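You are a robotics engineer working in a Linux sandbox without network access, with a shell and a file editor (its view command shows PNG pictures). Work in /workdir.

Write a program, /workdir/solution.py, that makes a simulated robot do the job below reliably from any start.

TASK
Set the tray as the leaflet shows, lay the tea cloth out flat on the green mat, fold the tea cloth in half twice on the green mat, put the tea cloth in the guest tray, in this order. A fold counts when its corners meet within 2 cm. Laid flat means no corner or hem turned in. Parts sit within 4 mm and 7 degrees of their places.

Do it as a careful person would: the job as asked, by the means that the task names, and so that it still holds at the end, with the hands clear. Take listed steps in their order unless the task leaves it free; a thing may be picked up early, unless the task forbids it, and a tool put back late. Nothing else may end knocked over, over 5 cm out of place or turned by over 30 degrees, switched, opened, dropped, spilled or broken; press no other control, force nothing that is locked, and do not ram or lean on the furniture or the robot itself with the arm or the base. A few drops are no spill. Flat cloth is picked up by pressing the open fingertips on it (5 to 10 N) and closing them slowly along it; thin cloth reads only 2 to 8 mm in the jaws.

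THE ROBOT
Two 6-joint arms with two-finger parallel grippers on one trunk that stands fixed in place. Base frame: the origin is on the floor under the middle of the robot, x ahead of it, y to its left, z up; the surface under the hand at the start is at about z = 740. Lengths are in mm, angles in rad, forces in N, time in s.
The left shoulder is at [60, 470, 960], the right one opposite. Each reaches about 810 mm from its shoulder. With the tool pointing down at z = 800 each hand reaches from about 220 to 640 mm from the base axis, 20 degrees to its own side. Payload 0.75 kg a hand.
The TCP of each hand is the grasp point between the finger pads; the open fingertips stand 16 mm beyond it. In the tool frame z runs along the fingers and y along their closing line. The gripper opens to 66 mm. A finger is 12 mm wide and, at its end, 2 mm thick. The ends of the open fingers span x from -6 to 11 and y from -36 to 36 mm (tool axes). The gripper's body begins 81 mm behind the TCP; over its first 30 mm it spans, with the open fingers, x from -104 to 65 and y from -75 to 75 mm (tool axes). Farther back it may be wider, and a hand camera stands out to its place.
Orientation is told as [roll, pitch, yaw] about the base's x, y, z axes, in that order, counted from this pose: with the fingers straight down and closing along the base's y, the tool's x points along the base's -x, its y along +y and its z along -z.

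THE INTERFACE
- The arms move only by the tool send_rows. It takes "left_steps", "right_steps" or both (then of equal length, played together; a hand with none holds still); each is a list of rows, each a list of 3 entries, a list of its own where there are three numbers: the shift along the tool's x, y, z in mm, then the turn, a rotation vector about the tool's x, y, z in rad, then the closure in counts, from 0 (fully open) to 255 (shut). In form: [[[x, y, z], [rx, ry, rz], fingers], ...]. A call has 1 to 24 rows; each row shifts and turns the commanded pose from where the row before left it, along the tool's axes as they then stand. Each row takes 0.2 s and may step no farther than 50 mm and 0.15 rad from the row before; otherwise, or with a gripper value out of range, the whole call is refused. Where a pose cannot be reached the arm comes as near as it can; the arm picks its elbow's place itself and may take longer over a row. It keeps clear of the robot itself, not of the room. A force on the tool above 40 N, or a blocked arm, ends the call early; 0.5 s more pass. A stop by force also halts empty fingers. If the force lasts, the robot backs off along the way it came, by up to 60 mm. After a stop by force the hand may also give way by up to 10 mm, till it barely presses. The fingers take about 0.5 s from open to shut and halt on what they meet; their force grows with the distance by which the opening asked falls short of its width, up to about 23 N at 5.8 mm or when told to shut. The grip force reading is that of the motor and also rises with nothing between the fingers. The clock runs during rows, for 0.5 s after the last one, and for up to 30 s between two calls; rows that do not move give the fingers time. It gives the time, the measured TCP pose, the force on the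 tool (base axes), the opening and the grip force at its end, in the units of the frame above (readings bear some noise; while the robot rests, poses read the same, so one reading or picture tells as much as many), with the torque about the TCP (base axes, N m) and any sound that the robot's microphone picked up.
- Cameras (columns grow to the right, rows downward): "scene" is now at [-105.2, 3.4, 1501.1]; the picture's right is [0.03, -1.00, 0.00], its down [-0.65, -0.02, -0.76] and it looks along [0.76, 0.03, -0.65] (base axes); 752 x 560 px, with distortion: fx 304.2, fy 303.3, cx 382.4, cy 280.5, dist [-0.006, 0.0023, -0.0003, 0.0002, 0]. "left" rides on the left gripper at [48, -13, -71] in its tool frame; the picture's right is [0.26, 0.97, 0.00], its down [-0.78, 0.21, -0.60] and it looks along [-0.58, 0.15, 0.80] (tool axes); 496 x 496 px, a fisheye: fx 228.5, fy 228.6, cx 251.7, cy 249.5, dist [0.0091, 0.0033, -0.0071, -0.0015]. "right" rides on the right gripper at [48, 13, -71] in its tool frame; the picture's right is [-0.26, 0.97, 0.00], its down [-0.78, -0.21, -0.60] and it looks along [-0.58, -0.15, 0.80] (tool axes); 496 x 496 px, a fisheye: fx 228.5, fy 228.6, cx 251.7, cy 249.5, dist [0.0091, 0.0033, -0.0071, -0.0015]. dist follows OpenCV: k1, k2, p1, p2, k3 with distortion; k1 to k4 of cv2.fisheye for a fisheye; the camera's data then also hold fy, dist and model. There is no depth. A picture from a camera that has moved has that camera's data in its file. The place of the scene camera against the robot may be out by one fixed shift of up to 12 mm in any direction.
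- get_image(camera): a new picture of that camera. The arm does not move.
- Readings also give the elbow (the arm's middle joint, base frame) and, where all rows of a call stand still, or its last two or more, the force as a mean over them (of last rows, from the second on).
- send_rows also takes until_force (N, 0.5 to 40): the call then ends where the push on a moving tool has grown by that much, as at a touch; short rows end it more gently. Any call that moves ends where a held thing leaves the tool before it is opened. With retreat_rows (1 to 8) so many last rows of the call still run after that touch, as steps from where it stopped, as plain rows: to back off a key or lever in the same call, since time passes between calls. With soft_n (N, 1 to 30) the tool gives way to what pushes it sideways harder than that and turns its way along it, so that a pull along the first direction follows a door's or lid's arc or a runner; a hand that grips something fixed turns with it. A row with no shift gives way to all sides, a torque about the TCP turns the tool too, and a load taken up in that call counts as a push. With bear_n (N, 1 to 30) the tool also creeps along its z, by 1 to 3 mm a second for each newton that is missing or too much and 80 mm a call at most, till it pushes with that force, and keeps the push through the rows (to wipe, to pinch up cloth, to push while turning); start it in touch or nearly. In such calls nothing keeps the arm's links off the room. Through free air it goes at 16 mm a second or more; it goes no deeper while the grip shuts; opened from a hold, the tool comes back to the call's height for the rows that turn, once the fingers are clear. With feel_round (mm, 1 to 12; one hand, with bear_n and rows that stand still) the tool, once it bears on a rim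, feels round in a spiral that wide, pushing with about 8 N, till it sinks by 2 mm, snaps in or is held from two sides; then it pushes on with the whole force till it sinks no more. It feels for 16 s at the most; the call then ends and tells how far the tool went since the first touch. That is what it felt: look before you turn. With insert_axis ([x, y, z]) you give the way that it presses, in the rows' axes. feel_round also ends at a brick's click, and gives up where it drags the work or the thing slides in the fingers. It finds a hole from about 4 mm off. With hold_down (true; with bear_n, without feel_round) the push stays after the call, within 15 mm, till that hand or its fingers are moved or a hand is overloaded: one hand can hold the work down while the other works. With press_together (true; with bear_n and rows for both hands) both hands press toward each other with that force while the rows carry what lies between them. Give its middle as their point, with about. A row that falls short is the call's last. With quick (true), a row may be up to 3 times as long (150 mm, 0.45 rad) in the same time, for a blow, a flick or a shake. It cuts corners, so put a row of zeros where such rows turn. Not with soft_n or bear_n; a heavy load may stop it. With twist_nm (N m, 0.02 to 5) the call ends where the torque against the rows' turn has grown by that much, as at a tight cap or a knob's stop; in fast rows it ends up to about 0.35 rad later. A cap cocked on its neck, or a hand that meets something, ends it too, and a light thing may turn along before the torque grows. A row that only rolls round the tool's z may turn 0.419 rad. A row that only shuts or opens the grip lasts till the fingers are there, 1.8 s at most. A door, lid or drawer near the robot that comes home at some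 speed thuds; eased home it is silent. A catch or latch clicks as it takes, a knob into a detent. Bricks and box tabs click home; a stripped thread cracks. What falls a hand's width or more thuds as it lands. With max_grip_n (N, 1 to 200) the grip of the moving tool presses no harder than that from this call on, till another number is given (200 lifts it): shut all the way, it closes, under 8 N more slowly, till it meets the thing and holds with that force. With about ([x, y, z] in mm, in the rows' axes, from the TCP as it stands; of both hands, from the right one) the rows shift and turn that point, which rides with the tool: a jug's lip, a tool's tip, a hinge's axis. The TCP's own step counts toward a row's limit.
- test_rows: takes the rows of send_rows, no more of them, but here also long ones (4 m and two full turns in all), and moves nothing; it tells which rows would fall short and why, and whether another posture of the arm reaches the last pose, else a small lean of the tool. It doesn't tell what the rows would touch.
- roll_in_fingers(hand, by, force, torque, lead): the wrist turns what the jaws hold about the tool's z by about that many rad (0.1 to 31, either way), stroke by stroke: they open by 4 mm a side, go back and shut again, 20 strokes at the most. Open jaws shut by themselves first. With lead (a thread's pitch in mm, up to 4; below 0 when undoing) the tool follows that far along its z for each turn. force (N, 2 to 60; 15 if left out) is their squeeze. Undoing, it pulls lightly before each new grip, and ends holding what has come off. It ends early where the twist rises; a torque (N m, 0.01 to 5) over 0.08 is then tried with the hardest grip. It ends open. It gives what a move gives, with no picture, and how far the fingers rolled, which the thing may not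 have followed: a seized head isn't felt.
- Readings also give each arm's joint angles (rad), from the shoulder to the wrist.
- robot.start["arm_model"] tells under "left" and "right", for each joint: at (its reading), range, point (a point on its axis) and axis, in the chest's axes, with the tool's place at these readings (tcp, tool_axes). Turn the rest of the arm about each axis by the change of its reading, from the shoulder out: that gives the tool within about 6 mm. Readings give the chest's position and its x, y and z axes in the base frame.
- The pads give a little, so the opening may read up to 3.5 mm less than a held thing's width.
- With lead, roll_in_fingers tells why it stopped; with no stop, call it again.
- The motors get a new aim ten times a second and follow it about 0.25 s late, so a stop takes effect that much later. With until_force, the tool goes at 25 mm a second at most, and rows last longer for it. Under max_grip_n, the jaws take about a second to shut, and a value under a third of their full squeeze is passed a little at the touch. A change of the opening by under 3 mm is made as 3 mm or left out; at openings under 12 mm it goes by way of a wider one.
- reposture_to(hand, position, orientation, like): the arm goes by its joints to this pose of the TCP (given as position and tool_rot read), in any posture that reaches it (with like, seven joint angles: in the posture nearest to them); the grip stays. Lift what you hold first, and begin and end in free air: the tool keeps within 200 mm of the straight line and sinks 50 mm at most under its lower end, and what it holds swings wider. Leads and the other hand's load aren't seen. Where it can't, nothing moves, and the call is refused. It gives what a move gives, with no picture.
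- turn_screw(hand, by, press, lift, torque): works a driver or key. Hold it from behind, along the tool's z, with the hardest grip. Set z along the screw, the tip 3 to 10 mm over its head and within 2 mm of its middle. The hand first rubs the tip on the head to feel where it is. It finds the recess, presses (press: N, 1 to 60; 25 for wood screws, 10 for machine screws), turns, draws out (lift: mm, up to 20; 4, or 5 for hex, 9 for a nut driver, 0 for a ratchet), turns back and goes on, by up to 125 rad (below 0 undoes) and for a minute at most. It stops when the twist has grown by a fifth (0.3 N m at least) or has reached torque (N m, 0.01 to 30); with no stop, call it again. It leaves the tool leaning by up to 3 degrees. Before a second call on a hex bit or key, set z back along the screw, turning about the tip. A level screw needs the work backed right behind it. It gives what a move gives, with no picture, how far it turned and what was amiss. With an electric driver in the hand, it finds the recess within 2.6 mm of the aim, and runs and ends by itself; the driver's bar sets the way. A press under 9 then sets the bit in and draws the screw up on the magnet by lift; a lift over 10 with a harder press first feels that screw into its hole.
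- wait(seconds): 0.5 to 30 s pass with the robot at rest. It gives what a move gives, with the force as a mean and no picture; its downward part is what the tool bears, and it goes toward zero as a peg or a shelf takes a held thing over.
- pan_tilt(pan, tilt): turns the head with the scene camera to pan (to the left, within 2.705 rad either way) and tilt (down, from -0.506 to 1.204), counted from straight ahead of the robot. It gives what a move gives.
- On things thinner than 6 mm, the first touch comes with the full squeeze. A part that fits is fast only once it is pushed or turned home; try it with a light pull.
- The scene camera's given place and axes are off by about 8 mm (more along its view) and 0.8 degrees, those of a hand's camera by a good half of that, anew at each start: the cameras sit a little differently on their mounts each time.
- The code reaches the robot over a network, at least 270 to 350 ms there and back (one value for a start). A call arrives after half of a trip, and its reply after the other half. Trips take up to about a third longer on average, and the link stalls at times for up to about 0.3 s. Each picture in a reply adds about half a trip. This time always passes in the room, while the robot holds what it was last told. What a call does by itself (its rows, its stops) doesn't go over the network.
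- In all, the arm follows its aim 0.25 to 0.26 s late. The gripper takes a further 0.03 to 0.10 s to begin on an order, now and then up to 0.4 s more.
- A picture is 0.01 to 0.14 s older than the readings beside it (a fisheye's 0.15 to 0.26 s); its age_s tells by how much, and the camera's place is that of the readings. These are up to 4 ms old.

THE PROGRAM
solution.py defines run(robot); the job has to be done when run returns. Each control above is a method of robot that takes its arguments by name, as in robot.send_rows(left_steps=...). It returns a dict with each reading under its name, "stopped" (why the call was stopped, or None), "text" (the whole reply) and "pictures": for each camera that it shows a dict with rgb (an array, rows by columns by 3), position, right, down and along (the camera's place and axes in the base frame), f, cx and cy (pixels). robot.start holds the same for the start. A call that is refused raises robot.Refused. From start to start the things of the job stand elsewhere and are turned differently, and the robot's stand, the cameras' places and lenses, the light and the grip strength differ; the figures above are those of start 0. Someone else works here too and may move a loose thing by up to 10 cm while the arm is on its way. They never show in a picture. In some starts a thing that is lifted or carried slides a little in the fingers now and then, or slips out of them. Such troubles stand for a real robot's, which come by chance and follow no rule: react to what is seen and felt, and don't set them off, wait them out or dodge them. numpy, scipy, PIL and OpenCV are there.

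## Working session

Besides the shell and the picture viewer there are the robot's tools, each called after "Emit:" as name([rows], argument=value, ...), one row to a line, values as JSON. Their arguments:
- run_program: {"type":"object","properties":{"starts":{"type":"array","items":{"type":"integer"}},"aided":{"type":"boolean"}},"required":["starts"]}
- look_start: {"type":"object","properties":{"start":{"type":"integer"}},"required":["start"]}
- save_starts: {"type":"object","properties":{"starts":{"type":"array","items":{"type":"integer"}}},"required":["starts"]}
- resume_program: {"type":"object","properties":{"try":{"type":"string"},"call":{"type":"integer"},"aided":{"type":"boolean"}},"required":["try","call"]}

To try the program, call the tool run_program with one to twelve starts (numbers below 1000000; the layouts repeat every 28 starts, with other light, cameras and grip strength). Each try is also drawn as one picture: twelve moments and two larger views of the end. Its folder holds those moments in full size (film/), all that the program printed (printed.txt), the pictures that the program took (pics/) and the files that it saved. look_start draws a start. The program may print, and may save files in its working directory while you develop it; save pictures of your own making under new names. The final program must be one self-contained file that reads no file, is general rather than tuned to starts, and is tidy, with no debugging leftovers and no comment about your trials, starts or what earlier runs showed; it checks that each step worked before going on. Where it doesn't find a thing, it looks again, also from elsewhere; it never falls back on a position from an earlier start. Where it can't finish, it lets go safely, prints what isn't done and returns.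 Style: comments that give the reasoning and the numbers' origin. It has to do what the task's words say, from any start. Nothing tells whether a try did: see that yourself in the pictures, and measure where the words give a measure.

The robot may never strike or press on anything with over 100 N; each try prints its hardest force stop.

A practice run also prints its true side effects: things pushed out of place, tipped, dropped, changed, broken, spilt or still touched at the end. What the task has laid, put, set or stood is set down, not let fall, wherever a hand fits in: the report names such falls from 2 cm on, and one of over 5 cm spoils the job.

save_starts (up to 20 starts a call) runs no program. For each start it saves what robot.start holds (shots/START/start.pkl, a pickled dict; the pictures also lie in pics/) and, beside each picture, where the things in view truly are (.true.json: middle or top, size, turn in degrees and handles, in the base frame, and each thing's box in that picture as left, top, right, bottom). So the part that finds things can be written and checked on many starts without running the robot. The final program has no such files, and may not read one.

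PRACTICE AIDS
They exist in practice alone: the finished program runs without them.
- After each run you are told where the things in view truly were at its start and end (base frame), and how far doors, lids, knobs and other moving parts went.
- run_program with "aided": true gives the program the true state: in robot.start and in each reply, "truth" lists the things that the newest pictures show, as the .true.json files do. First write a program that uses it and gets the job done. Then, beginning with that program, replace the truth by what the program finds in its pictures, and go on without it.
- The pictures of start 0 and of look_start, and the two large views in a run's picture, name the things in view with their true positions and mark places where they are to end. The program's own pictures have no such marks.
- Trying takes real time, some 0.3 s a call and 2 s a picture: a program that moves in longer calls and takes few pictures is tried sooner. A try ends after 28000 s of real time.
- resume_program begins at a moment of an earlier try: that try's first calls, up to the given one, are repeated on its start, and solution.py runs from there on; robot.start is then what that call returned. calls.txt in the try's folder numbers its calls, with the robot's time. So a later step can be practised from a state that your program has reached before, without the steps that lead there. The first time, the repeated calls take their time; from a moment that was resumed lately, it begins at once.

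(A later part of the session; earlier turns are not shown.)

```bash
cd /workdir; cat src/50_room.py src/70_seeing_cloth.py src/80_cloth.py
```

```text
# --------------------------------------------------------------- obstacles

BASKET_SIZE = np.array([180.0, 200.0])
BASKET_TOP = TABLE + 30.0
BASKET_FLOOR = TABLE + 5.0
LEAFLET_TOP = TABLE + 270.0


# The gripper as boxes in its tool frame, from its silhouettes: the fingers' rails, the block
# on its stalk, the camera, the motor with the wrist.
HAND_BOXES = np.array([[[-38, -77, -112], [30, 77, -64]], [[-116, -30, -138], [-30, 30, -94]],
                       [[28, -28, -112], [66, 28, -55]], [[-42, -42, -235], [46, 42, -110]]]) - TIP
HAND_BODY = np.concatenate([np.stack(np.meshgrid(*(np.linspace(a, b, 2 + int((b - a) / 24)) for a, b in box.T)), -1)
                           .reshape(-1, 3) for box in HAND_BOXES])


def hand_points(opening):
    """Points all over a hand in its tool axes, counted from the fingertips' middle. A finger
    widens from 12 x 2 mm at its end to about 44 x 42 mm at the body."""
    fingers = [[x - TIP[0], s * (opening / 2 + y), -back] for back in (0, 8, 16, 26, 38, 52, 68, 84)
               for x in (max(-1.5 - 0.38 * back, -22), 3.5, min(8.5 + 0.2 * back, 22))
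               for y in (0, 2 + back / 2) for s in (-1, 1)]
    return np.concatenate([HAND_BODY, fingers])


def hands_apart(poses):
    """The gap between the two grippers at these poses."""
    if norm(poses[0][0] - poses[1][0]) > 450:
        return 100.0
    gaps = []
    for (position, axes), (other, other_axes) in (poses, poses[::-1]):
        points = ((position + hand_points(50.0) @ axes.T - other) @ other_axes)[:, None]
        beyond = np.maximum(HAND_BOXES[:, 0] - points, points - HAND_BOXES[:, 1])
        gaps.append((norm(np.maximum(beyond, 0)) + np.minimum(beyond.max(-1), 0)).min())
    return min(*gaps, 100.0)


class Room:
    """What stands on the table, each thing as an upright box with rounded corners."""

    def __init__(self):
        self.things = {}
        self.put("deck", (-130, 0, 0), (600, 1600), 845.0)     # the robot's own, as the hand cameras show it

    def put(self, name, place, size, top, rounding=0.0):
        self.things[name] = np.array(place, float), np.array(size) / 2 - rounding, top, rounding

    def beside(self, name, points):
        """How far points lie outside a thing, seen from above."""
        if name not in self.things:
            return np.full(np.shape(points)[:-1], np.inf)
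        place, half, _, rounding = self.things[name]
        beyond = abs(local(place, points)) - half
        return norm(np.maximum(beyond, 0)) + np.minimum(beyond.max(-1), 0) - rounding

    def distance(self, points, skip=()):
        """The least gap between any of the points and any thing."""
        return min((np.maximum(self.beside(name, points), points[..., 2] - thing[2]).min()
                    for name, thing in self.things.items() if name not in skip), default=np.inf)

    def clearance(self, pose, opening, skip=()):
        """The gap that a hand leaves to the things, and its body to the table."""
        points = pose[0] + hand_points(opening) @ pose[1].T
        return min(self.distance(points, skip), points[:len(HAND_BODY), 2].min() - TABLE)

    def find_basket(self, scene, tray):
        """By its size. Cloth in it hides stretches of the rim, so it is also tried with the cloth."""
        plan = Plan(scene, (480, 100), (560, 1100), BASKET_TOP - 5, 2.0)
        elsewhere = (abs(local(tray, plan.grid)) < TRAY_SIZE / 2 + 30).all(-1) | (self.beside("leaflet", plan.grid) < 0)
        bamboo = opened(is_bamboo(plan.image) & ~elsewhere, 2)
        for mask in (bamboo, closed(bamboo | cloth_mask(plan), 3)):
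            for outline in plan.blobs(mask, 1500):
                place, size = box_of(outline)
                within = (abs(local(place, plan.grid)) < size / 2).all(-1)
                if (abs(np.sort(size) - BASKET_SIZE) < 22).all() and bamboo[within].mean() > 0.05:
                    self.put("basket", place, np.maximum(size, BASKET_SIZE[np.argsort(size)]), BASKET_TOP, 25.0)
                    return

    def find_leaflet(self, scene, mat):
        """The leaflet leans back from its foot, which is the near border of the big pale patch."""
        plan = Plan(scene, mat[:2] + [290, 0], (320, 900), TABLE, 2.0)
        for outline in plan.blobs(opened(is_pale(plan.image), 3), 15000)[:1]:
            ys = np.unique(outline[:, 1])
            xs = np.array([outline[outline[:, 1] == y, 0].min() for y in ys])
            half = len(ys) // 2
            slope = np.median((xs[half:2 * half] - xs[:half]) / (ys[half:2 * half] - ys[:half]))
            foot = np.median(xs - slope * ys)
            ends = np.percentile(ys[abs(xs - slope * ys - foot) < 12], [0, 100])
            place = np.array([foot + slope * ends.mean(), ends.mean(), -np.arctan(slope)])
            self.put("leaflet", np.r_[world(place, [90, 0]), place[2]], (180, np.ptp(ends) + 10), LEAFLET_TOP)


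# -------------------------------------------------------- seeing the cloth

CLOTH = 300.0                       # the side of the square tea cloth
STRIPES = np.array([1, 3, 5]) / 6   # where its white stripes meet two of its hems


def cloth_mask(plan):
    """The blue parts and the stripes and sheen between them."""
    blue = opened(is_blue(plan.image), 3)
    beside = cv2.distanceTransform(np.uint8(~blue), cv2.DIST_L2, 3) * plan.scale < 7
    return opened(closed(blue, int(11 / plan.scale) | 1) | (beside & is_pale(plan.image, -0.17)), 3)


class Corner:
    """A tip of an outline: where it is, its angle, and which way the cloth lies from it."""

    def __init__(self, outline, index):
        self.index, self.point = index, outline[index]
        arms = [outline[(index + s * np.arange(4, 17)) % len(outline)] for s in (-1, 1)]
        self.back, self.ahead = (unit(arm[-5:].mean(0) - arm[:5].mean(0)) for arm in arms)
        self.angle = (bearing(self.back) - bearing(self.ahead)) % (2 * np.pi)
        self.inward = heading(bearing(self.ahead) + self.angle / 2)
        # Blur rounds a tip off, and a turned-in tip is missing altogether: the gap between
        # the outline and the point where its two edges would meet tells which.
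        a, b = (arm.mean(0) for arm in arms)
        along = np.linalg.lstsq(np.stack([self.back, -self.ahead], 1), b - a, rcond=None)[0][0]
        self.tip = a + along * self.back
        self.blunt = norm(outline - self.tip).min()
        if self.blunt > 6:
            self.tip = self.point


class Shape:
    """The cloth's outline on a level plane, counter-clockwise in steps of 2 mm."""
    STEP = 2.0

    def __init__(self, view, outline, z):
        self.view, self.z = view, z
        if cv2.contourArea(np.float32(outline), oriented=True) < 0:
            outline = outline[::-1]
        outline = sum(np.roll(outline, k, 0) for k in range(-2, 3)) / 5
        ring = np.concatenate([outline, outline[:1]])
        run = np.r_[0, np.cumsum(norm(np.diff(ring, axis=0)))]
        self.outline = np.stack([np.interp(np.arange(0, run[-1], self.STEP), run, c) for c in ring.T], 1)
        self.area = area(self.outline)
        self.place, self.size = box_of(self.outline)
        back, ahead = (np.roll(self.outline, k, 0) - self.outline for k in (11, -11))
        angle = (bearing(back) - bearing(ahead)) % (2 * np.pi)
        sharpest = angle <= np.min([np.roll(angle, k) for k in range(-10, 11)], 0)
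        self.corners = [Corner(self.outline, i) for i in np.flatnonzero(sharpest & (angle < 2.45))]
        for corner in self.corners:
            self._judge(corner)

    @classmethod
    def seen(cls, view, centre, size, z=TABLE + 2, scale=1.0, least_area=6000):
        plan = Plan(view, centre, size, z, scale)
        found = plan.blobs(cloth_mask(plan), least_area)
        return cls(view, found[0], z) if found else None

    def depth(self, points):
        """How far inside the outline points lie; negative outside."""
        ring = np.float32(self.outline)
        points = np.asarray(points, float)
        found = [cv2.pointPolygonTest(ring, tuple(p), True) for p in points.reshape(-1, 2)]
        return np.reshape(found, points.shape[:-1])

    def edge(self, first, second):
        """The outline from one corner on to another."""
        count = (second.index - first.index) % len(self.outline)
        return np.roll(self.outline, -first.index, 0)[:count + 1]

    def _stripes(self, corner, way):
        """How far from a corner white stripes meet the outline, going on (1) or back (-1)."""
        steps = np.arange(9, 50)
        rim = self.outline[(corner.index + way * steps) % len(self.outline)]
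        along = unit(np.roll(self.outline, -4, 0) - np.roll(self.outline, 4, 0))
        inward = left_of(along[(corner.index + way * steps) % len(self.outline)])
        red = np.mean([self.view.colours(at(rim + depth * inward, self.z))[:, 0] for depth in (10, 13, 16)], 0)
        # A stripe gives back about three times the red of the blue ground; sheen up to 1.5 times.
        peaks = (red > 1.6 * np.percentile(red, 40)) & (red >= np.roll(red, 1)) & (red >= np.roll(red, -1))
        return norm(rim[peaks] - corner.tip)

    def _judge(self, corner):
        """At a real corner a stripe meets one of the two hems a sixth of the side away, and none
        meets the other. striped says which (1 ahead, -1 back); it is 0 at the end of a fold."""
        corner.striped = 0
        if 0.9 < corner.angle < 2.0:
            ahead, back = self._stripes(corner, 1), self._stripes(corner, -1)
            for way, these, others in ((1, ahead, back), (-1, back, ahead)):
                if len(these) and (abs(these - STRIPES[0] * CLOTH) < 13).all() and not (others < 75).any():
                    corner.striped = way

    def hem(self, first, second):
        """Whether the outline from one corner to the next could be one whole hem."""
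        length = self.STEP * (len(self.edge(first, second)) - 1)
        return 0.8 * CLOTH < length < 1.1 * CLOTH and norm(first.tip - second.tip) > 0.85 * length

    def nearest(self, point, within=np.inf):
        """The corner nearest to a point; None if there is none so near."""
        near = [corner for corner in self.corners if norm(corner.tip - point) < within]
        return min(near, key=lambda corner: norm(corner.tip - point), default=None)

    def inside(self, point, way, depth):
        """The spot on the line through point along `way` where it has entered the cloth by depth."""
        line = point + np.arange(-40.0, 60.0)[:, None] * way
        return line[np.argmax(self.depth(line) > 0)] + depth * way

    def chords(self, across):
        """Cuts through the outline along `across`, clear of its two sides: their ends, (n, 2, 2)."""
        s, t = self.outline @ across, self.outline @ left_of(across)
        stations = np.linspace(t.min() + 30, t.max() - 30, 12)
        ends = np.array([[s[near].min(), s[near].max()] for near in abs(t - stations[:, None]) < self.STEP])
        return ends[..., None] * across + stations[:, None, None] * left_of(across)

    def halving(self, across, insets):
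        """The two ends, right one first, of the line that halves the cloth along about `across`,
        so far inside the outline. It is square to the two edges that it crosses."""
        middles = self.chords(left_of(across)).mean(1)
        across = unit(middles[:6].mean(0) - middles[6:].mean(0))
        middle = np.median(self.chords(across).mean(1) @ across)
        edges = self.chords(left_of(across))[4:8].mean(0)
        edges += (middle - edges @ across)[:, None] * across
        return edges + np.array([[insets[0]], [-insets[1]]]) * left_of(across)

    def square(self):
        """The four corners, counter-clockwise from the near right, if the cloth lies open with
        no more than ripples in it; else None."""
        corners = [self.nearest(point, 60) for point in rectangle(self.place, self.size)]
        if all(corners) and self.area > 0.75 * CLOTH ** 2 and all(
                first.angle < 2.0 and self.hem(first, second) for first, second in zip(corners, corners[1:] + corners)):
            return corners
        return None


def square_place(tips):
    """The place (x, y, yaw) of the square that fits four tips best."""
    centre, model = tips.mean(0), rectangle(np.zeros(3), (1, 1))
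    return np.r_[centre, np.arctan2((left_of(model) * (tips - centre)).sum(), (model * (tips - centre)).sum())]


# ------------------------------------------------------ handling the cloth

PINCH_FORCE = 7.0       # N on the open fingertips; the task says 5 to 10
CORNER_GRIP = 42.0      # openings to pinch from: narrow at a corner, to gather little,
WIDE_GRIP = 58.0        # and wide where it is crumpled, so that all layers buckle
CORNER_TILT = 0.3       # keeps the grippers' bodies apart at the two ends of a hem
# How a hanging strip comes down taut while its foot stays put, from a catenary that
# friction just holds: the hand's way ahead and its height, as shares of the length.
LAYING = np.array([[0, 1.05], [0.17, 0.93], [0.35, 0.82], [0.52, 0.69], [0.68, 0.54], [0.8, 0.41],
                   [0.88, 0.29], [0.94, 0.18], [0.98, 0.08], [1, 0]])


def rising(start, end):
    """Stations from one to another, up first and across later."""
    shares = np.arange(1, 7)[:, None] / 6
    return start + shares ** np.array([1.5, 1.5, 0.8, 1.5, 1.5])[:len(start)] * (end - start)


def laying(start, end, length):
    """Stations that lay down what hangs by that length. What the way has beyond the length
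    is used up early: brushing over the mat turns the hem backward, so that it can't tuck in."""
    way = norm((end - start)[:2])
    brushed = np.minimum(np.linspace(0, 2.2, len(LAYING)), 1) * max(way - length, 0)
    ahead = LAYING[:, 0] * length + brushed
    stations = start + (ahead / ahead[-1])[:, None] * (end - start)
    stations[:, 2] = end[2] + LAYING[:, 1] * length
    return stations


class Pair:
    """Both hands as they hold one line of the cloth. A station is that line's middle (x, y, z),
    its bearing from the right hand to the left, and its length."""

    def __init__(self, arms, room, poses, upright=False):
        self.arms, self.room = arms, room
        left, right = (poses[hand][0] for hand in HANDS)
        self.start = np.r_[(left + right) / 2, bearing(left - right), norm((left - right)[:2])]
        self.axes = {hand: tool_axes(yaw_of(axes), CORNER_TILT) if upright else axes
                     for hand, (_, axes) in poses.items()}

    def station(self, xy, z, turned=0.0):
        return np.r_[xy, z, self.start[3] + turned, self.start[4]]

    def paths(self, stations):
        """The hands' poses at the stations; None if they can't reach or would meet."""
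        paths = {hand: [] for hand in HANDS}
        for x, y, z, angle, span in stations:
            poses = [self.arms.swung(hand, at([x, y] + SIDE[hand] * span / 2 * heading(angle), z),
                                     about_z(angle - self.start[3]) @ self.axes[hand]) for hand in HANDS]
            if not all(poses) or hands_apart(poses) < 6 or min(self.room.clearance(pose, 0.0) for pose in poses) < 3:
                return None
            for hand, pose in zip(HANDS, poses):
                paths[hand].append(pose)
        return paths

    def go(self, stations, speed, **options):
        paths = self.paths(stations)
        if paths is None:
            raise Trouble("the hands can't reach where the cloth has to go")
        self.arms.move(paths, speed, **options)


class ClothHands:
    """Looking at the cloth, pinching it, stroking it and letting it go."""

    def __init__(self, arms, room):
        self.arms, self.room = arms, room
        self.mat, self.tray = arms.calibration.value["mat"], arms.calibration.value["tray"]

    def survey(self):
        """The cloth's outline from the scene camera, with the hands out of the way."""
        self.arms.park()
        scene = self.arms.look("scene")
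        self.room.find_leaflet(scene, self.mat)
        self.room.find_basket(scene, self.tray)
        shape = Shape.seen(scene, self.mat[:2], (560, 1300))
        if shape is None:
            raise Trouble("the tea cloth is not to be seen")
        return shape

    def free_width(self):
        """The stretch of y over which the mat is free of the basket."""
        ys = self.mat[1] + np.arange(-200.0, 201.0, 2.0)
        xs = self.mat[0] + np.arange(-170.0, 171.0, 20.0)
        free = self.room.beside("basket", np.stack(np.meshgrid(xs, ys), -1)).min(1) > 0
        return ys[0], ys[np.argmin(np.r_[free, False]) - 1]

    def come_over(self, poses, opening):
        """To low poses; from afar by way of a height that clears all on the table."""
        paths = {}
        for hand, (point, axes) in poses.items():
            above = None
            if norm((self.arms.pose(hand)[0] - point)[:2]) > 100:
                above = self.arms.swung(hand, at(point + [0, 50 * SIDE[hand], 0], max(point[2], 880.0)), axes)
            paths[hand] = [above or (point, axes), (point, axes)]
        self.arms.move(paths, opening=opening)

    def close_up(self, poses, height, size):
        """Hover over the poses and outline the cloth there with each hand's own camera."""
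        self.come_over({hand: self.arms.swung(hand, point + height * UP, axes) or (point + 45 * UP, axes)
                        for hand, (point, axes) in poses.items()}, FULL_OPEN)
        self.arms.grip(poses, [FULL_OPEN])
        return {hand: Shape.seen(self.arms.look(hand), point, size, point[2], size / 400, 1000)
                for hand, (point, _) in poses.items()}

    def touching(self, hand, xy, yaw, opening, least=0.0, floor=TABLE, skip=()):
        """Both fingertips on the floor round xy, closing across yaw. For reach the hand tilts
        about its closing line only, so that both fingers press alike. None if there is no room."""
        for tilt in np.arange(least, 0.86, 0.04):
            axes = tool_axes(yaw, tilt)
            # Tilted, a fingertip stands on its corner, 5 mm from its middle.
            point = at(xy, floor) - axes @ np.array([5.0, 0, 0.9]) * min(1, tilt / 0.15)
            if self.arms.reaches(hand, (point, axes)) and self.arms.joints(hand, (point + 45 * UP, axes)) is not None:
                return (point, axes) if self.room.clearance((point, axes), opening, skip) > 4 else None
        return None

    def corner_pose(self, hand, shape, corner, yaw, opening=CORNER_GRIP):
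        """The pinch nearest to a corner that has both fingertips well on the cloth, or None."""
        across = left_of(heading(yaw)) * (opening / 2 + 1)
        for inset in np.arange(22.0, 80.0, 2.0):
            spots = corner.tip + inset * corner.inward + np.arange(-10, 11, 2)[:, None] * left_of(corner.inward)
            margins = np.minimum(shape.depth(spots + across), shape.depth(spots - across))
            if margins.max() > 5.5:
                return self.touching(hand, spots[margins.argmax()], yaw, opening, CORNER_TILT)
        return None

    def corner_poses(self, hand, shape, corner):
        """The best few pinches. Closing across the corner leaves the least crease; other ways
        serve where reach or room forbid that."""
        poses = []
        for twist in (0.0, 0.4, -0.4, 0.8, -0.8, np.pi / 2):
            for flip in (0.0, np.pi):
                pose = len(poses) < 5 and self.corner_pose(hand, shape, corner, bearing(corner.inward) + twist + flip)
                poses += [pose] if pose else []
        return poses

    def bear_down(self, poses, force):
        """From just above, press the fingertips on the cloth. Returns each aim's height over its pose."""
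        self.arms.move({hand: (point - 2 * UP, axes) for hand, (point, axes) in poses.items()}, SLOW, free=False)
        return {hand: raised - 2 for hand, raised in self.arms.press(poses, force).items()}

    def pinch(self, poses, opening, lift=20.0):
        """Press the open fingertips on the cloth, close slowly and lift a little. Returns the
        hands that got nothing."""
        arms = self.arms
        self.come_over({hand: (point + 30 * UP, axes) for hand, (point, axes) in poses.items()}, opening)
        self.bear_down(poses, PINCH_FORCE)
        # Under 12 mm the jaws go by way of a wider opening, so the last step is one jump.
        arms.glide(poses, np.linspace(opening, 14, 9)[1:])
        arms.grip(poses, [0, 0])
        arms.move({hand: (point + lift * UP, axes) for hand, (point, axes) in poses.items()}, SLOW)
        return [hand for hand in poses if not self.holds(hand)]

    def holds(self, hand):
        return self.arms.closure[hand] == 255 and self.arms.opening[hand] > 0.6

    def pinch_corners(self, corners, poses):
        """Pinch {hand: corner} at about these poses, each placed anew by a close look.
        Returns how far from the tips the hands hold."""
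        insets = {}
        for opening in (CORNER_GRIP, WIDE_GRIP):
            for hand, near in self.close_up(poses, 70.0, 180.0).items():
                found = near and near.nearest(corners[hand].tip, 25)
                pose = found and self.corner_pose(hand, near, found, yaw_of(poses[hand][1]), opening)
                if not pose:
                    raise Trouble("a corner of the tea cloth is not where it was")
                poses, insets[hand] = {**poses, hand: pose}, norm(pose[0][:2] - found.tip)
            poses = {hand: poses[hand] for hand in self.pinch(poses, opening)}
            if not poses:
                return insets
        raise Trouble("a corner of the tea cloth could not be pinched")

    def unpinch(self, hands, opening):
        """The pinch backwards: pressing while the fingers open irons its crease out."""
        poses = {}
        for hand in hands:
            point, axes = self.arms.pose(hand)
            poses[hand] = self.touching(hand, point[:2], yaw_of(axes), opening)
        pressing = {hand: pose for hand, pose in poses.items() if pose}
        if pressing:
            self.bear_down(pressing, PINCH_FORCE - 1)
        self.arms.glide(hands, np.r_[np.linspace(14, opening, 6), opening, opening])
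        self.back_off(hands)

    def let_go(self, hands):
        self.arms.grip(hands, [32.0])
        self.back_off(hands)

    def back_off(self, hands):
        paths = {}
        for hand in hands:
            point, axes = self.arms.pose(hand)
            paths[hand] = [self.arms.swung(hand, point + way, axes) or (point, axes)
                           for way in (12 * UP, 20 * UP - 50 * axes[:, 2])]
        self.arms.move(paths, 14)

    def stroking(self, hand, start, end):
        """The two poses of a stroke with shut fingers, or None."""
        yaw = bearing((start + end) / 2 - SHOULDER[hand][:2])
        farther = max(start, end, key=lambda xy: norm(xy - SHOULDER[hand][:2]))
        for yaw in (yaw, yaw + 0.6, yaw - 0.6):
            pose = self.touching(hand, farther, yaw, 0.0)
            if pose:
                path = [(pose[0] + at(xy - farther, 0.0), pose[1]) for xy in (start, end)]
                if all(self.arms.reaches(hand, pose) and self.room.clearance(pose, 0.0) > 2 for pose in path):
                    return path
        return None

    def stroke(self, paths):
        """Press shut fingertips on the cloth and slide them: the cloth clings to them more than to the mat."""
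        starts = {hand: path[0] for hand, path in paths.items()}
        self.come_over({hand: (point + 35 * UP, axes) for hand, (point, axes) in starts.items()}, 0.0)
        heights = self.bear_down(starts, PINCH_FORCE)
        self.arms.move({hand: [(point + (heights[hand] - 1) * UP, axes) for point, axes in path]
                        for hand, path in paths.items()}, SLOW, free=False)
        self.back_off(paths)
```

```bash
cd /workdir; cat src/82_spreading.py src/84_folding.py; cat devhead.py
```

```text
class Spreading(ClothHands):
    """Gets the cloth out of its basket and flat on the mat. Each round looks at how it lies
    and does the one thing that helps most."""

    def spread(self):
        """Returns the flat cloth's outline."""
        tried, strokes, lack = [], 0, np.inf
        for _ in range(36):
            shape = self.survey()
            corners = shape.square()
            try:
                if corners:
                    before, lack = lack, self.lack_of(shape, corners)
                    if lack < 1:
                        return shape
                    # Strokes take out ripples. If they no longer help, a hem is tucked in.
                    strokes += 1 if lack < 0.8 * before else 2
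                    if strokes < 9 and self.smooth(shape, corners, tried):
                        continue
                strokes, lack = 0, np.inf
                on_basket = (self.room.beside("basket", shape.outline) < 8).mean()
                pair = None if on_basket > 0.3 else self.best_pair(shape, tried, hems_only=on_basket > 0.03)
                if pair:
                    self.hang_and_lay(*pair)
                elif on_basket > 0.85:
                    self.out_of_basket(shape, tried)
                else:
                    self.draw_out(shape, tried, on_basket > 0.03)
            except Trouble as trouble:
                self.recover(trouble)
        raise Trouble("the tea cloth would not lie flat")

    def recover(self, trouble):
        """After a slip or a stop: set down what is still held, and free the hands."""
        print("trying again:", trouble)
        holding = [hand for hand in HANDS if self.holds(hand)]
        for hand in holding:
            point, axes = self.arms.pose(hand)
            top = max([TABLE] + [thing[2] for name, thing in self.room.things.items()
                                 if name != "leaflet" and self.room.beside(name, point) < 25])
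            pose = self.arms.swung(hand, at(point, min(point[2], top + 15)), tool_axes(yaw_of(axes)), most=0.8)
            if pose and self.room.clearance(pose, 32.0) > 2:
                self.arms.move({hand: pose}, 14)
            self.let_go([hand])
        self.let_go([hand for hand in HANDS if hand not in holding] or HANDS)

    @staticmethod
    def repeats(tried, points):
        """How often these spots have been tried already."""
        return sum(np.shape(old) == np.shape(points) and norm(old - points).max() < 20 for old in tried)

    # ---- onto the mat

    def out_of_basket(self, shape, tried):
        """Draw the cloth onto the mat by the smoother of its two corners on that side."""
        hand = "left"
        over = self.arms.reaching(hand, at(shape.place[:2], BASKET_FLOOR + 5))
        shape = over and self.close_up({hand: over}, 190.0, 340.0)[hand]
        if shape is None:
            raise Trouble("the tea cloth was not found in its basket")
        options = []
        box = rectangle(shape.place, shape.size)
        for corner, before, after in zip(box, np.roll(box, 1, 0), np.roll(box, -1, 0)):
            inward = unit(unit(before - corner) + unit(after - corner))
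            spot = corner + 50 * inward
            patch = spot + np.mgrid[-16:17:2, -16:17:2].reshape(2, -1).T
            rough = np.log(shape.view.colours(at(patch, shape.z))[:, 0] + 5).std()
            # Facing outward, the hand can tilt toward the mat later.
            pose = at(spot, BASKET_FLOOR), tool_axes(bearing(-inward))
            if self.arms.reaches(hand, pose):
                options.append((rough + (inward[1] < 0) + 2 * self.repeats(tried, spot), pose, inward))
        if not options:
            raise Trouble("the basket is out of reach")
        _, pose, inward = min(options, key=lambda option: option[0])
        tried.append(pose[0][:2])
        if self.pinch({hand: pose}, WIDE_GRIP, lift=45.0):
            raise Trouble("the tea cloth could not be pinched in its basket")
        self.drag(hand, self.mat[:2] + [-20, -20], inward)

    def drag(self, hand, goal, inward):
        """Draw a held corner to goal, or as far as the hand reaches, with the cloth trailing."""
        point, axes = self.arms.pose(hand)
        way = goal - point[:2]
        axes = tool_axes(yaw_of(axes) + np.clip(wrap(bearing(-way) - bearing(inward)), -1.2, 1.2))
        for share in np.arange(1, 0.1, -0.05):
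            end = point[:2] + share * way
            path = [self.arms.swung(hand, at(xy, z), axes)
                    for xy, z in ((end - 0.3 * share * way, max(point[2], TABLE + 15)), (end, TABLE + 12))]
            if all(path) and self.touching(hand, end, yaw_of(axes), 50.0):
                self.arms.move({hand: path}, 12)
                return self.unpinch([hand], 50.0)
        raise Trouble("there is no room to draw the tea cloth out")

    def draw_out(self, shape, tried, from_basket):
        """Draw the cloth by one corner: away from the basket, or else toward the mat's far or near side."""
        options = []
        for corner in shape.corners:
            if from_basket:
                goal = self.mat[:2] + [40, -165]
            else:
                goal = np.array([self.mat[0] + 150 * np.sign(self.mat[0] - shape.place[0]), np.mean(self.free_width())])
            for hand in HANDS:
                for pose in self.corner_poses(hand, shape, corner)[:1]:
                    behind = (shape.place[:2] - corner.tip) @ unit(goal - shape.place[:2])
                    cost = behind + 40 * corner.angle + 0.3 * norm(goal - SHOULDER[hand][:2])
                    options.append((cost + 100 * self.repeats(tried, corner.tip), hand, corner, pose, goal))
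        if not options:
            raise Trouble("no corner of the tea cloth is within reach")
        _, hand, corner, pose, goal = min(options, key=lambda option: option[0])
        tried.append(corner.tip)
        self.pinch_corners({hand: corner}, {hand: pose})
        self.drag(hand, goal, corner.inward)

    # ---- opening it by its own weight

    def best_pair(self, shape, tried, hems_only):
        """The two corners most likely to be the ends of one hem, by hand; the pinches there;
        whether the cloth then trails away from the robot; and whether a hem was seen."""
        options = []
        for first in shape.corners:
            for second in shape.corners:
                line = first.tip - second.tip
                # Going counter-clockwise from first to second, the bulk of the cloth lies to the left.
                if norm(line) < 140 or (shape.outline.mean(0) - first.tip) @ left_of(line) > 0:
                    continue
                hem = shape.hem(first, second)
                merit = sum(abs(c.striped) + (0.85 < c.angle < 1.7) - (c.angle > 2) for c in (first, second))
                merit += 1.5 * hem + norm(line) / 300 - 1.5 * self.repeats(tried, np.array([first.tip, second.tip]))
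                for away in (True, False):
                    across = unit(line)[1] * (1 if away else -1)
                    if across > -0.3 and (hem or not hems_only):
                        options.append((merit + 0.8 * away + 0.3 * across, first, second, away, hem))
        for _, first, second, away, hem in sorted(options, key=lambda option: -option[0])[:12]:
            corners = dict(zip(HANDS, (first, second) if away else (second, first)))
            lefts, rights = (self.corner_poses(hand, shape, corners[hand]) for hand in HANDS)
            for i, j in sorted(np.ndindex(len(lefts), len(rights)), key=sum):
                poses = {"left": lefts[i], "right": rights[j]}
                if hands_apart([lefts[i], rights[j]]) > 15 \
                        and self.hanging_route(Pair(self.arms, self.room, poses, upright=True), away, hem):
                    tried.append(np.array([first.tip, second.tip]))
                    return corners, poses, away, hem
        return None

    def hanging_route(self, pair, away, hem):
        """The stations up into the air and those down onto the mat, or None if out of reach.
        The cloth is laid the way round that it was picked up; otherwise the held hem tucks in."""
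        low, high = self.free_width()
        y = np.clip(0.0, *sorted([min(low + 185, (low + high) / 2), max(high - 185, (low + high) / 2)]))
        turned = wrap(np.pi / 2 - pair.start[3])
        # The pinches sit 27 mm from the hem and gather 40 mm more; an unknown hold may hang longer.
        length = CLOTH - 67 if hem else CLOTH - 30
        way = 1 if away else -1
        end = pair.station([self.mat[0] - 130 * way, y], TABLE + 12, turned)
        for ahead in np.arange(190.0, 90.0, -15.0):
            start = pair.station([self.mat[0] + ahead * way, y], TABLE + length + 60, turned)
            up = rising(pair.start, np.r_[(start[:2] + end[:2]) / 2, start[2:]])
            down = np.r_[[start], laying(start, end, length)]
            clear = self.room.beside("leaflet", start[:2] + np.array([[0, -150], [0, 150]])).min() > 15
            if clear and pair.paths(np.r_[up, down]):
                return up, down
        return None

    def hang_and_lay(self, corners, poses, away, hem):
        """Lift the cloth by two corners, so that it falls open, and lay it down again."""
        insets = self.pinch_corners(corners, poses)
        pair = Pair(self.arms, self.room, {hand: self.arms.pose(hand) for hand in HANDS}, upright=True)
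        route = self.hanging_route(pair, away, hem)
        if route is None:
            raise Trouble("the tea cloth can't be lifted from where it is held")
        up, down = route
        pair.go(up, STEADY)
        # Each pinch has gathered the hem as far as its inner fingertip.
        taut = CLOTH - (sum(insets.values()) + CORNER_GRIP) / np.sqrt(2) if hem else 340.0
        if taut > pair.start[4] + 5:
            pair.go([np.r_[up[-1, :4], taut]], 5, until_force=7.0)
            down[:, 4] = norm(self.arms.pose("left")[0] - self.arms.pose("right")[0])
        pair.go(down[:2], 14)
        self.arms.grip(HANDS, [0] * 4)      # the swinging dies away
        pair.go(down[2:], 12)
        self.unpinch(HANDS, 50.0)

    # ---- smoothing

    def goal_of(self, tips):
        """The place nearest to the present one at which the whole square is on the mat."""
        place = square_place(tips)
        low, high = self.free_width()
        most = np.clip((high - low - CLOTH - 16) / CLOTH, 0.0, 0.12)
        yaw = self.mat[2] + np.clip(place[2] - self.mat[2], -most, most)
        half = CLOTH / 2 * (1 + abs(yaw - self.mat[2])) + 14
        room = max(MAT_SIZE[0] / 2 - half, 0), max((high - low) / 2 - half, 0)
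        middle = np.array([self.mat[0], (low + high) / 2])
        return np.r_[middle + np.clip(place[:2] - middle, np.negative(room), room), yaw]

    def lack_of(self, shape, corners):
        """Below 1 if the cloth lies flat on the mat. Flat, the outline measures 97 % of the
        square, and its tips come within 8 mm of the square's; a turned-in hem takes 7 % or more."""
        tips = np.array([corner.tip for corner in corners])
        askew = norm(tips - rectangle(square_place(tips), (CLOTH, CLOTH))).max()
        astray = norm(rectangle(square_place(tips), (CLOTH, CLOTH)) - rectangle(self.goal_of(tips), (CLOTH, CLOTH))).max()
        return max(askew / 9, astray / 11, (0.97 - shape.area / CLOTH ** 2) / 0.025)

    def smooth(self, shape, corners, tried):
        """Stroke two corners outward to where they belong. Returns whether that could be done."""
        tips = np.array([corner.tip for corner in corners])
        goal = self.goal_of(tips)
        shift = goal[:2] - tips.mean(0)
        outward = unit(rectangle(goal, (1, 1)) - goal[:2])
        ways = rectangle(goal, (CLOTH, CLOTH)) - tips
        # Cloth can be pulled but not pushed, and the soft joints give 4 mm.
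        ways += outward * (4 + np.maximum(-(ways * outward).sum(1, keepdims=True), 0))
        starts = np.array([shape.inside(tip, -way, 20.0) for tip, way in zip(tips, outward)])
        options = []
        for left, right in ((3, 1), (2, 0), (3, 0), (2, 1)):
            diagonal = abs(left - right) == 2
            merit = norm(ways[[left, right]]).sum() * (1 if diagonal else 0.7)
            options.append((merit, {"left": (starts[left], ways[left]), "right": (starts[right], ways[right])}))
        if norm(shift) > 20:
            # It has to move as a whole: by the middle of the hem that goes ahead.
            middles = (tips + np.roll(tips, -1, 0)) / 2
            middle = middles[np.argmax(middles @ shift)]
            start = shape.inside(middle, unit(tips.mean(0) - middle), 20.0)
            options += [(3 * norm(shift) + SIDE[hand] * start[1] / 100, {hand: (start, 1.1 * shift)}) for hand in HANDS]
        for _, strokes in sorted(options, key=lambda option: -option[0]):
            paths = {hand: self.stroking(hand, start, start + way) for hand, (start, way) in strokes.items()}
            if all(paths.values()):
                self.stroke(paths)
                return True
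        return False


HALF = CLOTH / 2
FOLD_GRIP = 49.0        # the cloth buckles in steps of a sixth of 100 mm; this takes three of them
FOLD_HANG = HALF - 16   # what hangs below the fingertips from a pinched fold line
FOLD_INSET = 17.0       # from an edge to the middle of the 12 mm wide fingertips
HEM_INSET = 23.0        # the same at two hems, of which the lower may lie further in


class Cloth(Spreading):
    """Folds the cloth and puts it in the tray. Carried corner to corner, so stiff a cloth buckles
    into a Z. So the hands pinch the fold line itself and lift it: both halves then hang side by
    side, equally long, and are laid down together."""

    def fold_route(self, poses, crease, turned, way):
        """The pair of hands and its stations for a fold whose crease is laid at `crease`, going
        along `way`, after the fold line has been turned by that much."""
        pair = Pair(self.arms, self.room, poses)
        down = laying(pair.station(crease - (FOLD_HANG + 50) * way, 0.0, turned),
                      pair.station(crease - 30 * way, TABLE + 16, turned), FOLD_HANG - 6)
        # The lower half lags behind by the bend under the fingers; a low drag draws it level.
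        down = np.r_[down, [pair.station(crease - back * way, TABLE + 5, turned) for back in (22, 0)]]
        top = down[0] + [0, 0, 25, 0, 0]
        # Straight up first, so that both halves are drawn in alike.
        lifted = np.r_[pair.start[:2], top[2:3], pair.start[3:]]
        return pair, np.r_[[(pair.start + lifted) / 2, lifted, (lifted + top) / 2, top]], down

    def fold(self, poses, crease, turned, way):
        if self.pinch(poses, FOLD_GRIP):
            raise Trouble("the fold line could not be pinched")
        pair, up, down = self.fold_route(poses, crease, turned, way)
        pair.go(up, 12)
        self.arms.grip(HANDS, [0] * 3)
        pair.go(down, 10)
        self.let_go(HANDS)

    def second_fold_plan(self, near, far):
        """The arguments of fold() for a fold line from near to far; None if out of reach. The
        hands stand one behind the other, so the near one leans back."""
        yaw = bearing(far - near)
        for far_hand, near_hand in (HANDS[::-1], HANDS):
            ahead = self.touching(far_hand, far, yaw, FOLD_GRIP)
            for least in (0.6, 0.7, 0.8) if ahead else ():
                poses = {far_hand: ahead, near_hand: self.touching(near_hand, near, yaw, FOLD_GRIP, least)}
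                if poses[near_hand] and hands_apart(list(poses.values())) > 14:
                    # The crease is to face the tray and lie along its side, as far as reach allows.
                    for turned in np.array([1, 0.5, 0]) * wrap(self.tray[2] - yaw, np.pi):
                        way = -left_of(heading(yaw + turned))
                        for onward in (70, 100, 40):
                            crease = (near + far) / 2 + onward * way + [5, 0]
                            packet = crease - HALF / 2 * way + rectangle(np.r_[0, 0, yaw + turned], (HALF, HALF))
                            pair, up, down = self.fold_route(poses, crease, turned, way)
                            if self.margin(packet) > 5 and pair.paths(np.r_[up, down][::-1]):
                                return poses, crease, turned, way
                    break
        return None

    def margin(self, points):
        """How far points lie inside the mat and off the basket."""
        return min((MAT_SIZE / 2 - abs(local(self.mat, points))).min(), self.room.beside("basket", points).min())

    def first_fold_plan(self, poses):
        """The arguments of fold() that leave the cloth on the mat, turned as little as can be,
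        and with the second fold within reach even if it lies 12 mm off."""
        rim = np.concatenate([np.linspace([-HALF / 2, s * HALF], [HALF / 2, s * HALF], 4) for s in (-1, 1)])

        def cost(place):
            return (10 * max(15 - self.margin(world(place, rim)), 0) + 200 * abs(place[2])
                    + 0.2 * norm(place[:2] - [340, -35]))

        places = [self.mat + [x, y, yaw] for x in range(-100, 1, 20) for y in range(-80, 81, 8)
                  for yaw in np.arange(-0.8, 0.81, 0.2)]
        ends = np.array([[FOLD_INSET - HALF / 2, 0], [HALF / 2 - HEM_INSET, 0]])
        for place in sorted(places, key=cost)[:500]:
            if all(self.second_fold_plan(*world(place, ends + off)) for off in ([-12, 0], [12, 12], [12, -12])):
                turned = wrap(place[2] + np.pi / 2 - bearing(poses["left"][0] - poses["right"][0]))
                plan = poses, world(place, [HALF / 2 - FOLD_HANG, 0]), turned, -heading(place[2])
                pair, up, down = self.fold_route(*plan)
                if pair.paths(np.r_[up, down]):
                    return plan
        raise Trouble("the mat leaves no place to fold the tea cloth within reach")

    def first_fold(self, shape):
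        right, left = shape.halving(heading(shape.place[2]), (FOLD_INSET, FOLD_INSET))
        poses = {"left": self.touching("left", left, bearing(right - left), FOLD_GRIP),
                 "right": self.touching("right", right, bearing(left - right), FOLD_GRIP)}
        if not all(poses.values()):
            raise Trouble("there is no room to pinch the fold line")
        self.fold(*self.first_fold_plan(poses))

    def second_fold(self, shape):
        yaw = shape.place[2] if shape.size[0] < shape.size[1] else wrap(shape.place[2] + np.pi / 2, np.pi)
        plan = self.second_fold_plan(*shape.halving(-left_of(heading(yaw)), (FOLD_INSET, HEM_INSET)))
        if plan is None:
            raise Trouble("the second fold is out of reach")
        self.fold(*plan)

# ---- dev harness
import pickle as _pk, sys as _sys, time as _time, traceback as _tb, base64 as _b64
np.set_printoptions(precision=1,suppress=True,linewidth=220)
LOG=[]; _OUT=[]
def P(*a):
    _OUT.append('[%d] '%(len(LOG)-1+OFFSET[0])+' '.join(('%.2f'%x if isinstance(x,float) else str(x)) for x in a))
OFFSET=[0]
class Rec:
    def __init__(s,robot): s._r=robot; s.start=robot.start; s.Refused=robot.Refused; LOG.append(('start',None,robot.start))
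    def __getattr__(s,n):
        def f(**k):
            r=getattr(s._r,n)(**k); LOG.append((n,k,r))
            if r.get('stopped'): P('STOP',r['stopped'][:110])
            for l in r['text'].split('\n'):
                if 'reach' in l or 'sound' in l or 'short' in l: P('TEXT',l[:160])
            return r
        return f
def truth(name,arms=None):
    for n,k,r in LOG[::-1]:
        for t in r.get('truth') or []:
            if t['name']==name: return t
def tomine(arms,p):
    m=np.array(truth('green mat')['top'],float); p=np.array(p,float)
    return at(world(arms.calibration.value['mat'],p[...,:2]-m[:2]),p[...,2])
SNAP={}
def snap(arms,**extra):
    d={k:v for k,v in arms.__dict__.items() if k not in('robot','reply','calibration')}
    SNAP[len(LOG)-1+OFFSET[0]]=_pk.dumps((d,arms.calibration.value,dict(extra,gain=arms.calibration.gain))); P('SNAP')
def restore(robot,blob):
    d,v,extra=_pk.loads(_b64.b64decode(blob)); a=Arms.__new__(Arms); a.__dict__.update(d); a.robot=robot
    a.calibration=Calibration(v['mat'],v['tray']); a.calibration.value=v; a.calibration.gain=extra.get('gain',{}); return a,extra
def harness(f):
    def go(robot):
        t=_time.time()
        try: f(Rec(robot))
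        except Exception: P(_tb.format_exc())
        finally:
            P('real',_time.time()-t); open('out.txt','w').write('\n'.join(_OUT)+'\n'); _pk.dump(LOG,open('log.pkl','wb')); _pk.dump(SNAP,open('snap.pkl','wb'))
    return go
def cl(A,tag=''):
    A.look('scene'); t=truth('tea cloth'); P('CLOTH',tag,np.array(t['own_corners']).astype(int).tolist(),t['lies_open'],t['top_z'],{k:v for k,v in t.items() if k not in('name','centre','corners','top_z','own_corners','lies_open')}); return tomine(A,t['own_corners'])
def err(A,h,pose,tag=''): p,R=A.pose(h); P(tag,h,'err',p-pose[0],np.degrees(turn_of(R@pose[1].T)),'F',A.force[h],'w',A.opening[h],A.reply[h+'_grasp_force'],A.reply['time'])

def resume(robot):
    "the snapshot whose left joints are those of robot.start"
    st=robot.start
    if 'left_position' not in st: st=robot.wait(seconds=0.5); OFFSET[1:]=[1]
    a=Arms.__new__(Arms); a.q={}; a.opening={}; a.force={}; a._read(st)
    k=min(BLOBS,key=lambda k:abs(np.array(BLOBS[k][1])-a.q['left']).max()); OFFSET[0]=BLOBS[k][0]; P('RESUME',k)
    A,extra=restore(robot,BLOBS[k][2]); A._read(st); return A,extra
def sides_of(c): c=np.array(c,float)[:,:2]; return norm(c-np.roll(c,-1,0)).round().astype(int).tolist()
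def gaps():
    c=np.array(truth('tea cloth')['own_corners'],float); d=[norm(c[i,:2]-c[j,:2]) for i,j in ((0,1),(3,2),(0,3),(1,2),(0,2),(1,3))]
    return np.round(d).astype(int).tolist()
def traced(name):
    def f(self,*a,**k):
        P('>',name,*[x for x in a if isinstance(x,(bool,str,Trouble,np.bool_))],*[{h:c.tip.round().tolist() for h,c in x.items()} for x in a if isinstance(x,dict) and isinstance(list(x.values())[0],Corner)],*([{h:(p[0][0][:2].round().tolist(),(p[1][0]-p[0][0])[:2].round().tolist()) for h,p in a[0].items()}] if name=='stroke' else []))
        self.last=name; return getattr(Cloth,name)(self,*a,**k)
    return f
class Dev(Cloth):
    last='in'
    def survey(J):
        s=Cloth.survey(J); t=truth('tea cloth'); LOG[-1][1]['survey']=J.last[:6]; c=s.square()
        P('SURVEY',J.last,'t',int(J.arms.reply['time']),'area %.2f'%(s.area/9e4),'lack %.1f'%J.lack_of(s,c) if c else 'box %d %d'%tuple(s.size),t['lies_open'],t['top_z'],np.array(t['own_corners']).astype(int).tolist(),gaps()); snap(J.arms,things=J.room.things); return s
    def bear_down(J,poses,force):
        r=Cloth.bear_down(J,poses,force); A=J.arms
        if J.last[:6] in('first_','second','into_t','out_of'):
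            P('press',*[(h[0],'x %.1f y %.1f z %.1f roll %.1f tilt %.0f F %.0f up %.0f'%(*((A.pose(h)[0]-p)@R)[:2],(A.pose(h)[0]-p)[2],np.degrees(A.pose(h)[1][2,1]),np.degrees(np.arccos(-R[2,2])),A.force[h][2],r[h])) for h,(p,R) in poses.items()])
        return r
    def pinch(J,poses,opening,**k):
        if J.last[:6]=='first_':
            C=tomine(J.arms,truth('tea cloth')['own_corners']); P('aim off',[round(float((C[np.argsort(norm(C-p))[:2]].mean(0)-p)@R[:,1]),1) for p,R in poses.values()])
        r=Cloth.pinch(J,poses,opening,**k); P('pinched',[J.arms.opening[h] for h in poses]); return r
    def fold(J,poses,crease,turned,way):
        P('fold',{h[0]:p[0][:2].round().tolist() for h,p in poses.items()},'crease',crease.round(),'turn %.2f'%turned,'way',way); Cloth.fold(J,poses,crease,turned,way)
for n in ('recover','out_of_basket','draw_out','hang_and_lay','stroke','first_fold','second_fold','into_tray'): setattr(Dev,n,traced(n))
def job(A,extra={}):
    room=Room(); room.put('tray',A.calibration.value['tray'],TRAY_SIZE,TRAY_TOP); room.things.update(extra.get('things',{})); return Dev(A,room)
print=P
def st(A,tag,pics=False):
    A.look('scene'); LOG[-1][1]['survey']=tag; t=truth('tea cloth'); c=tomine(A,t['own_corners']); ps=[A.pose(h)[0] for h in HANDS]
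    P(tag,'tips',np.round(ps).astype(int).tolist(),'w',[A.opening[h] for h in HANDS],'C',c.round().astype(int).tolist(),gaps()[:4],t['top_z'])
    if pics: A.look('left'); A.look('right')
    return c
```

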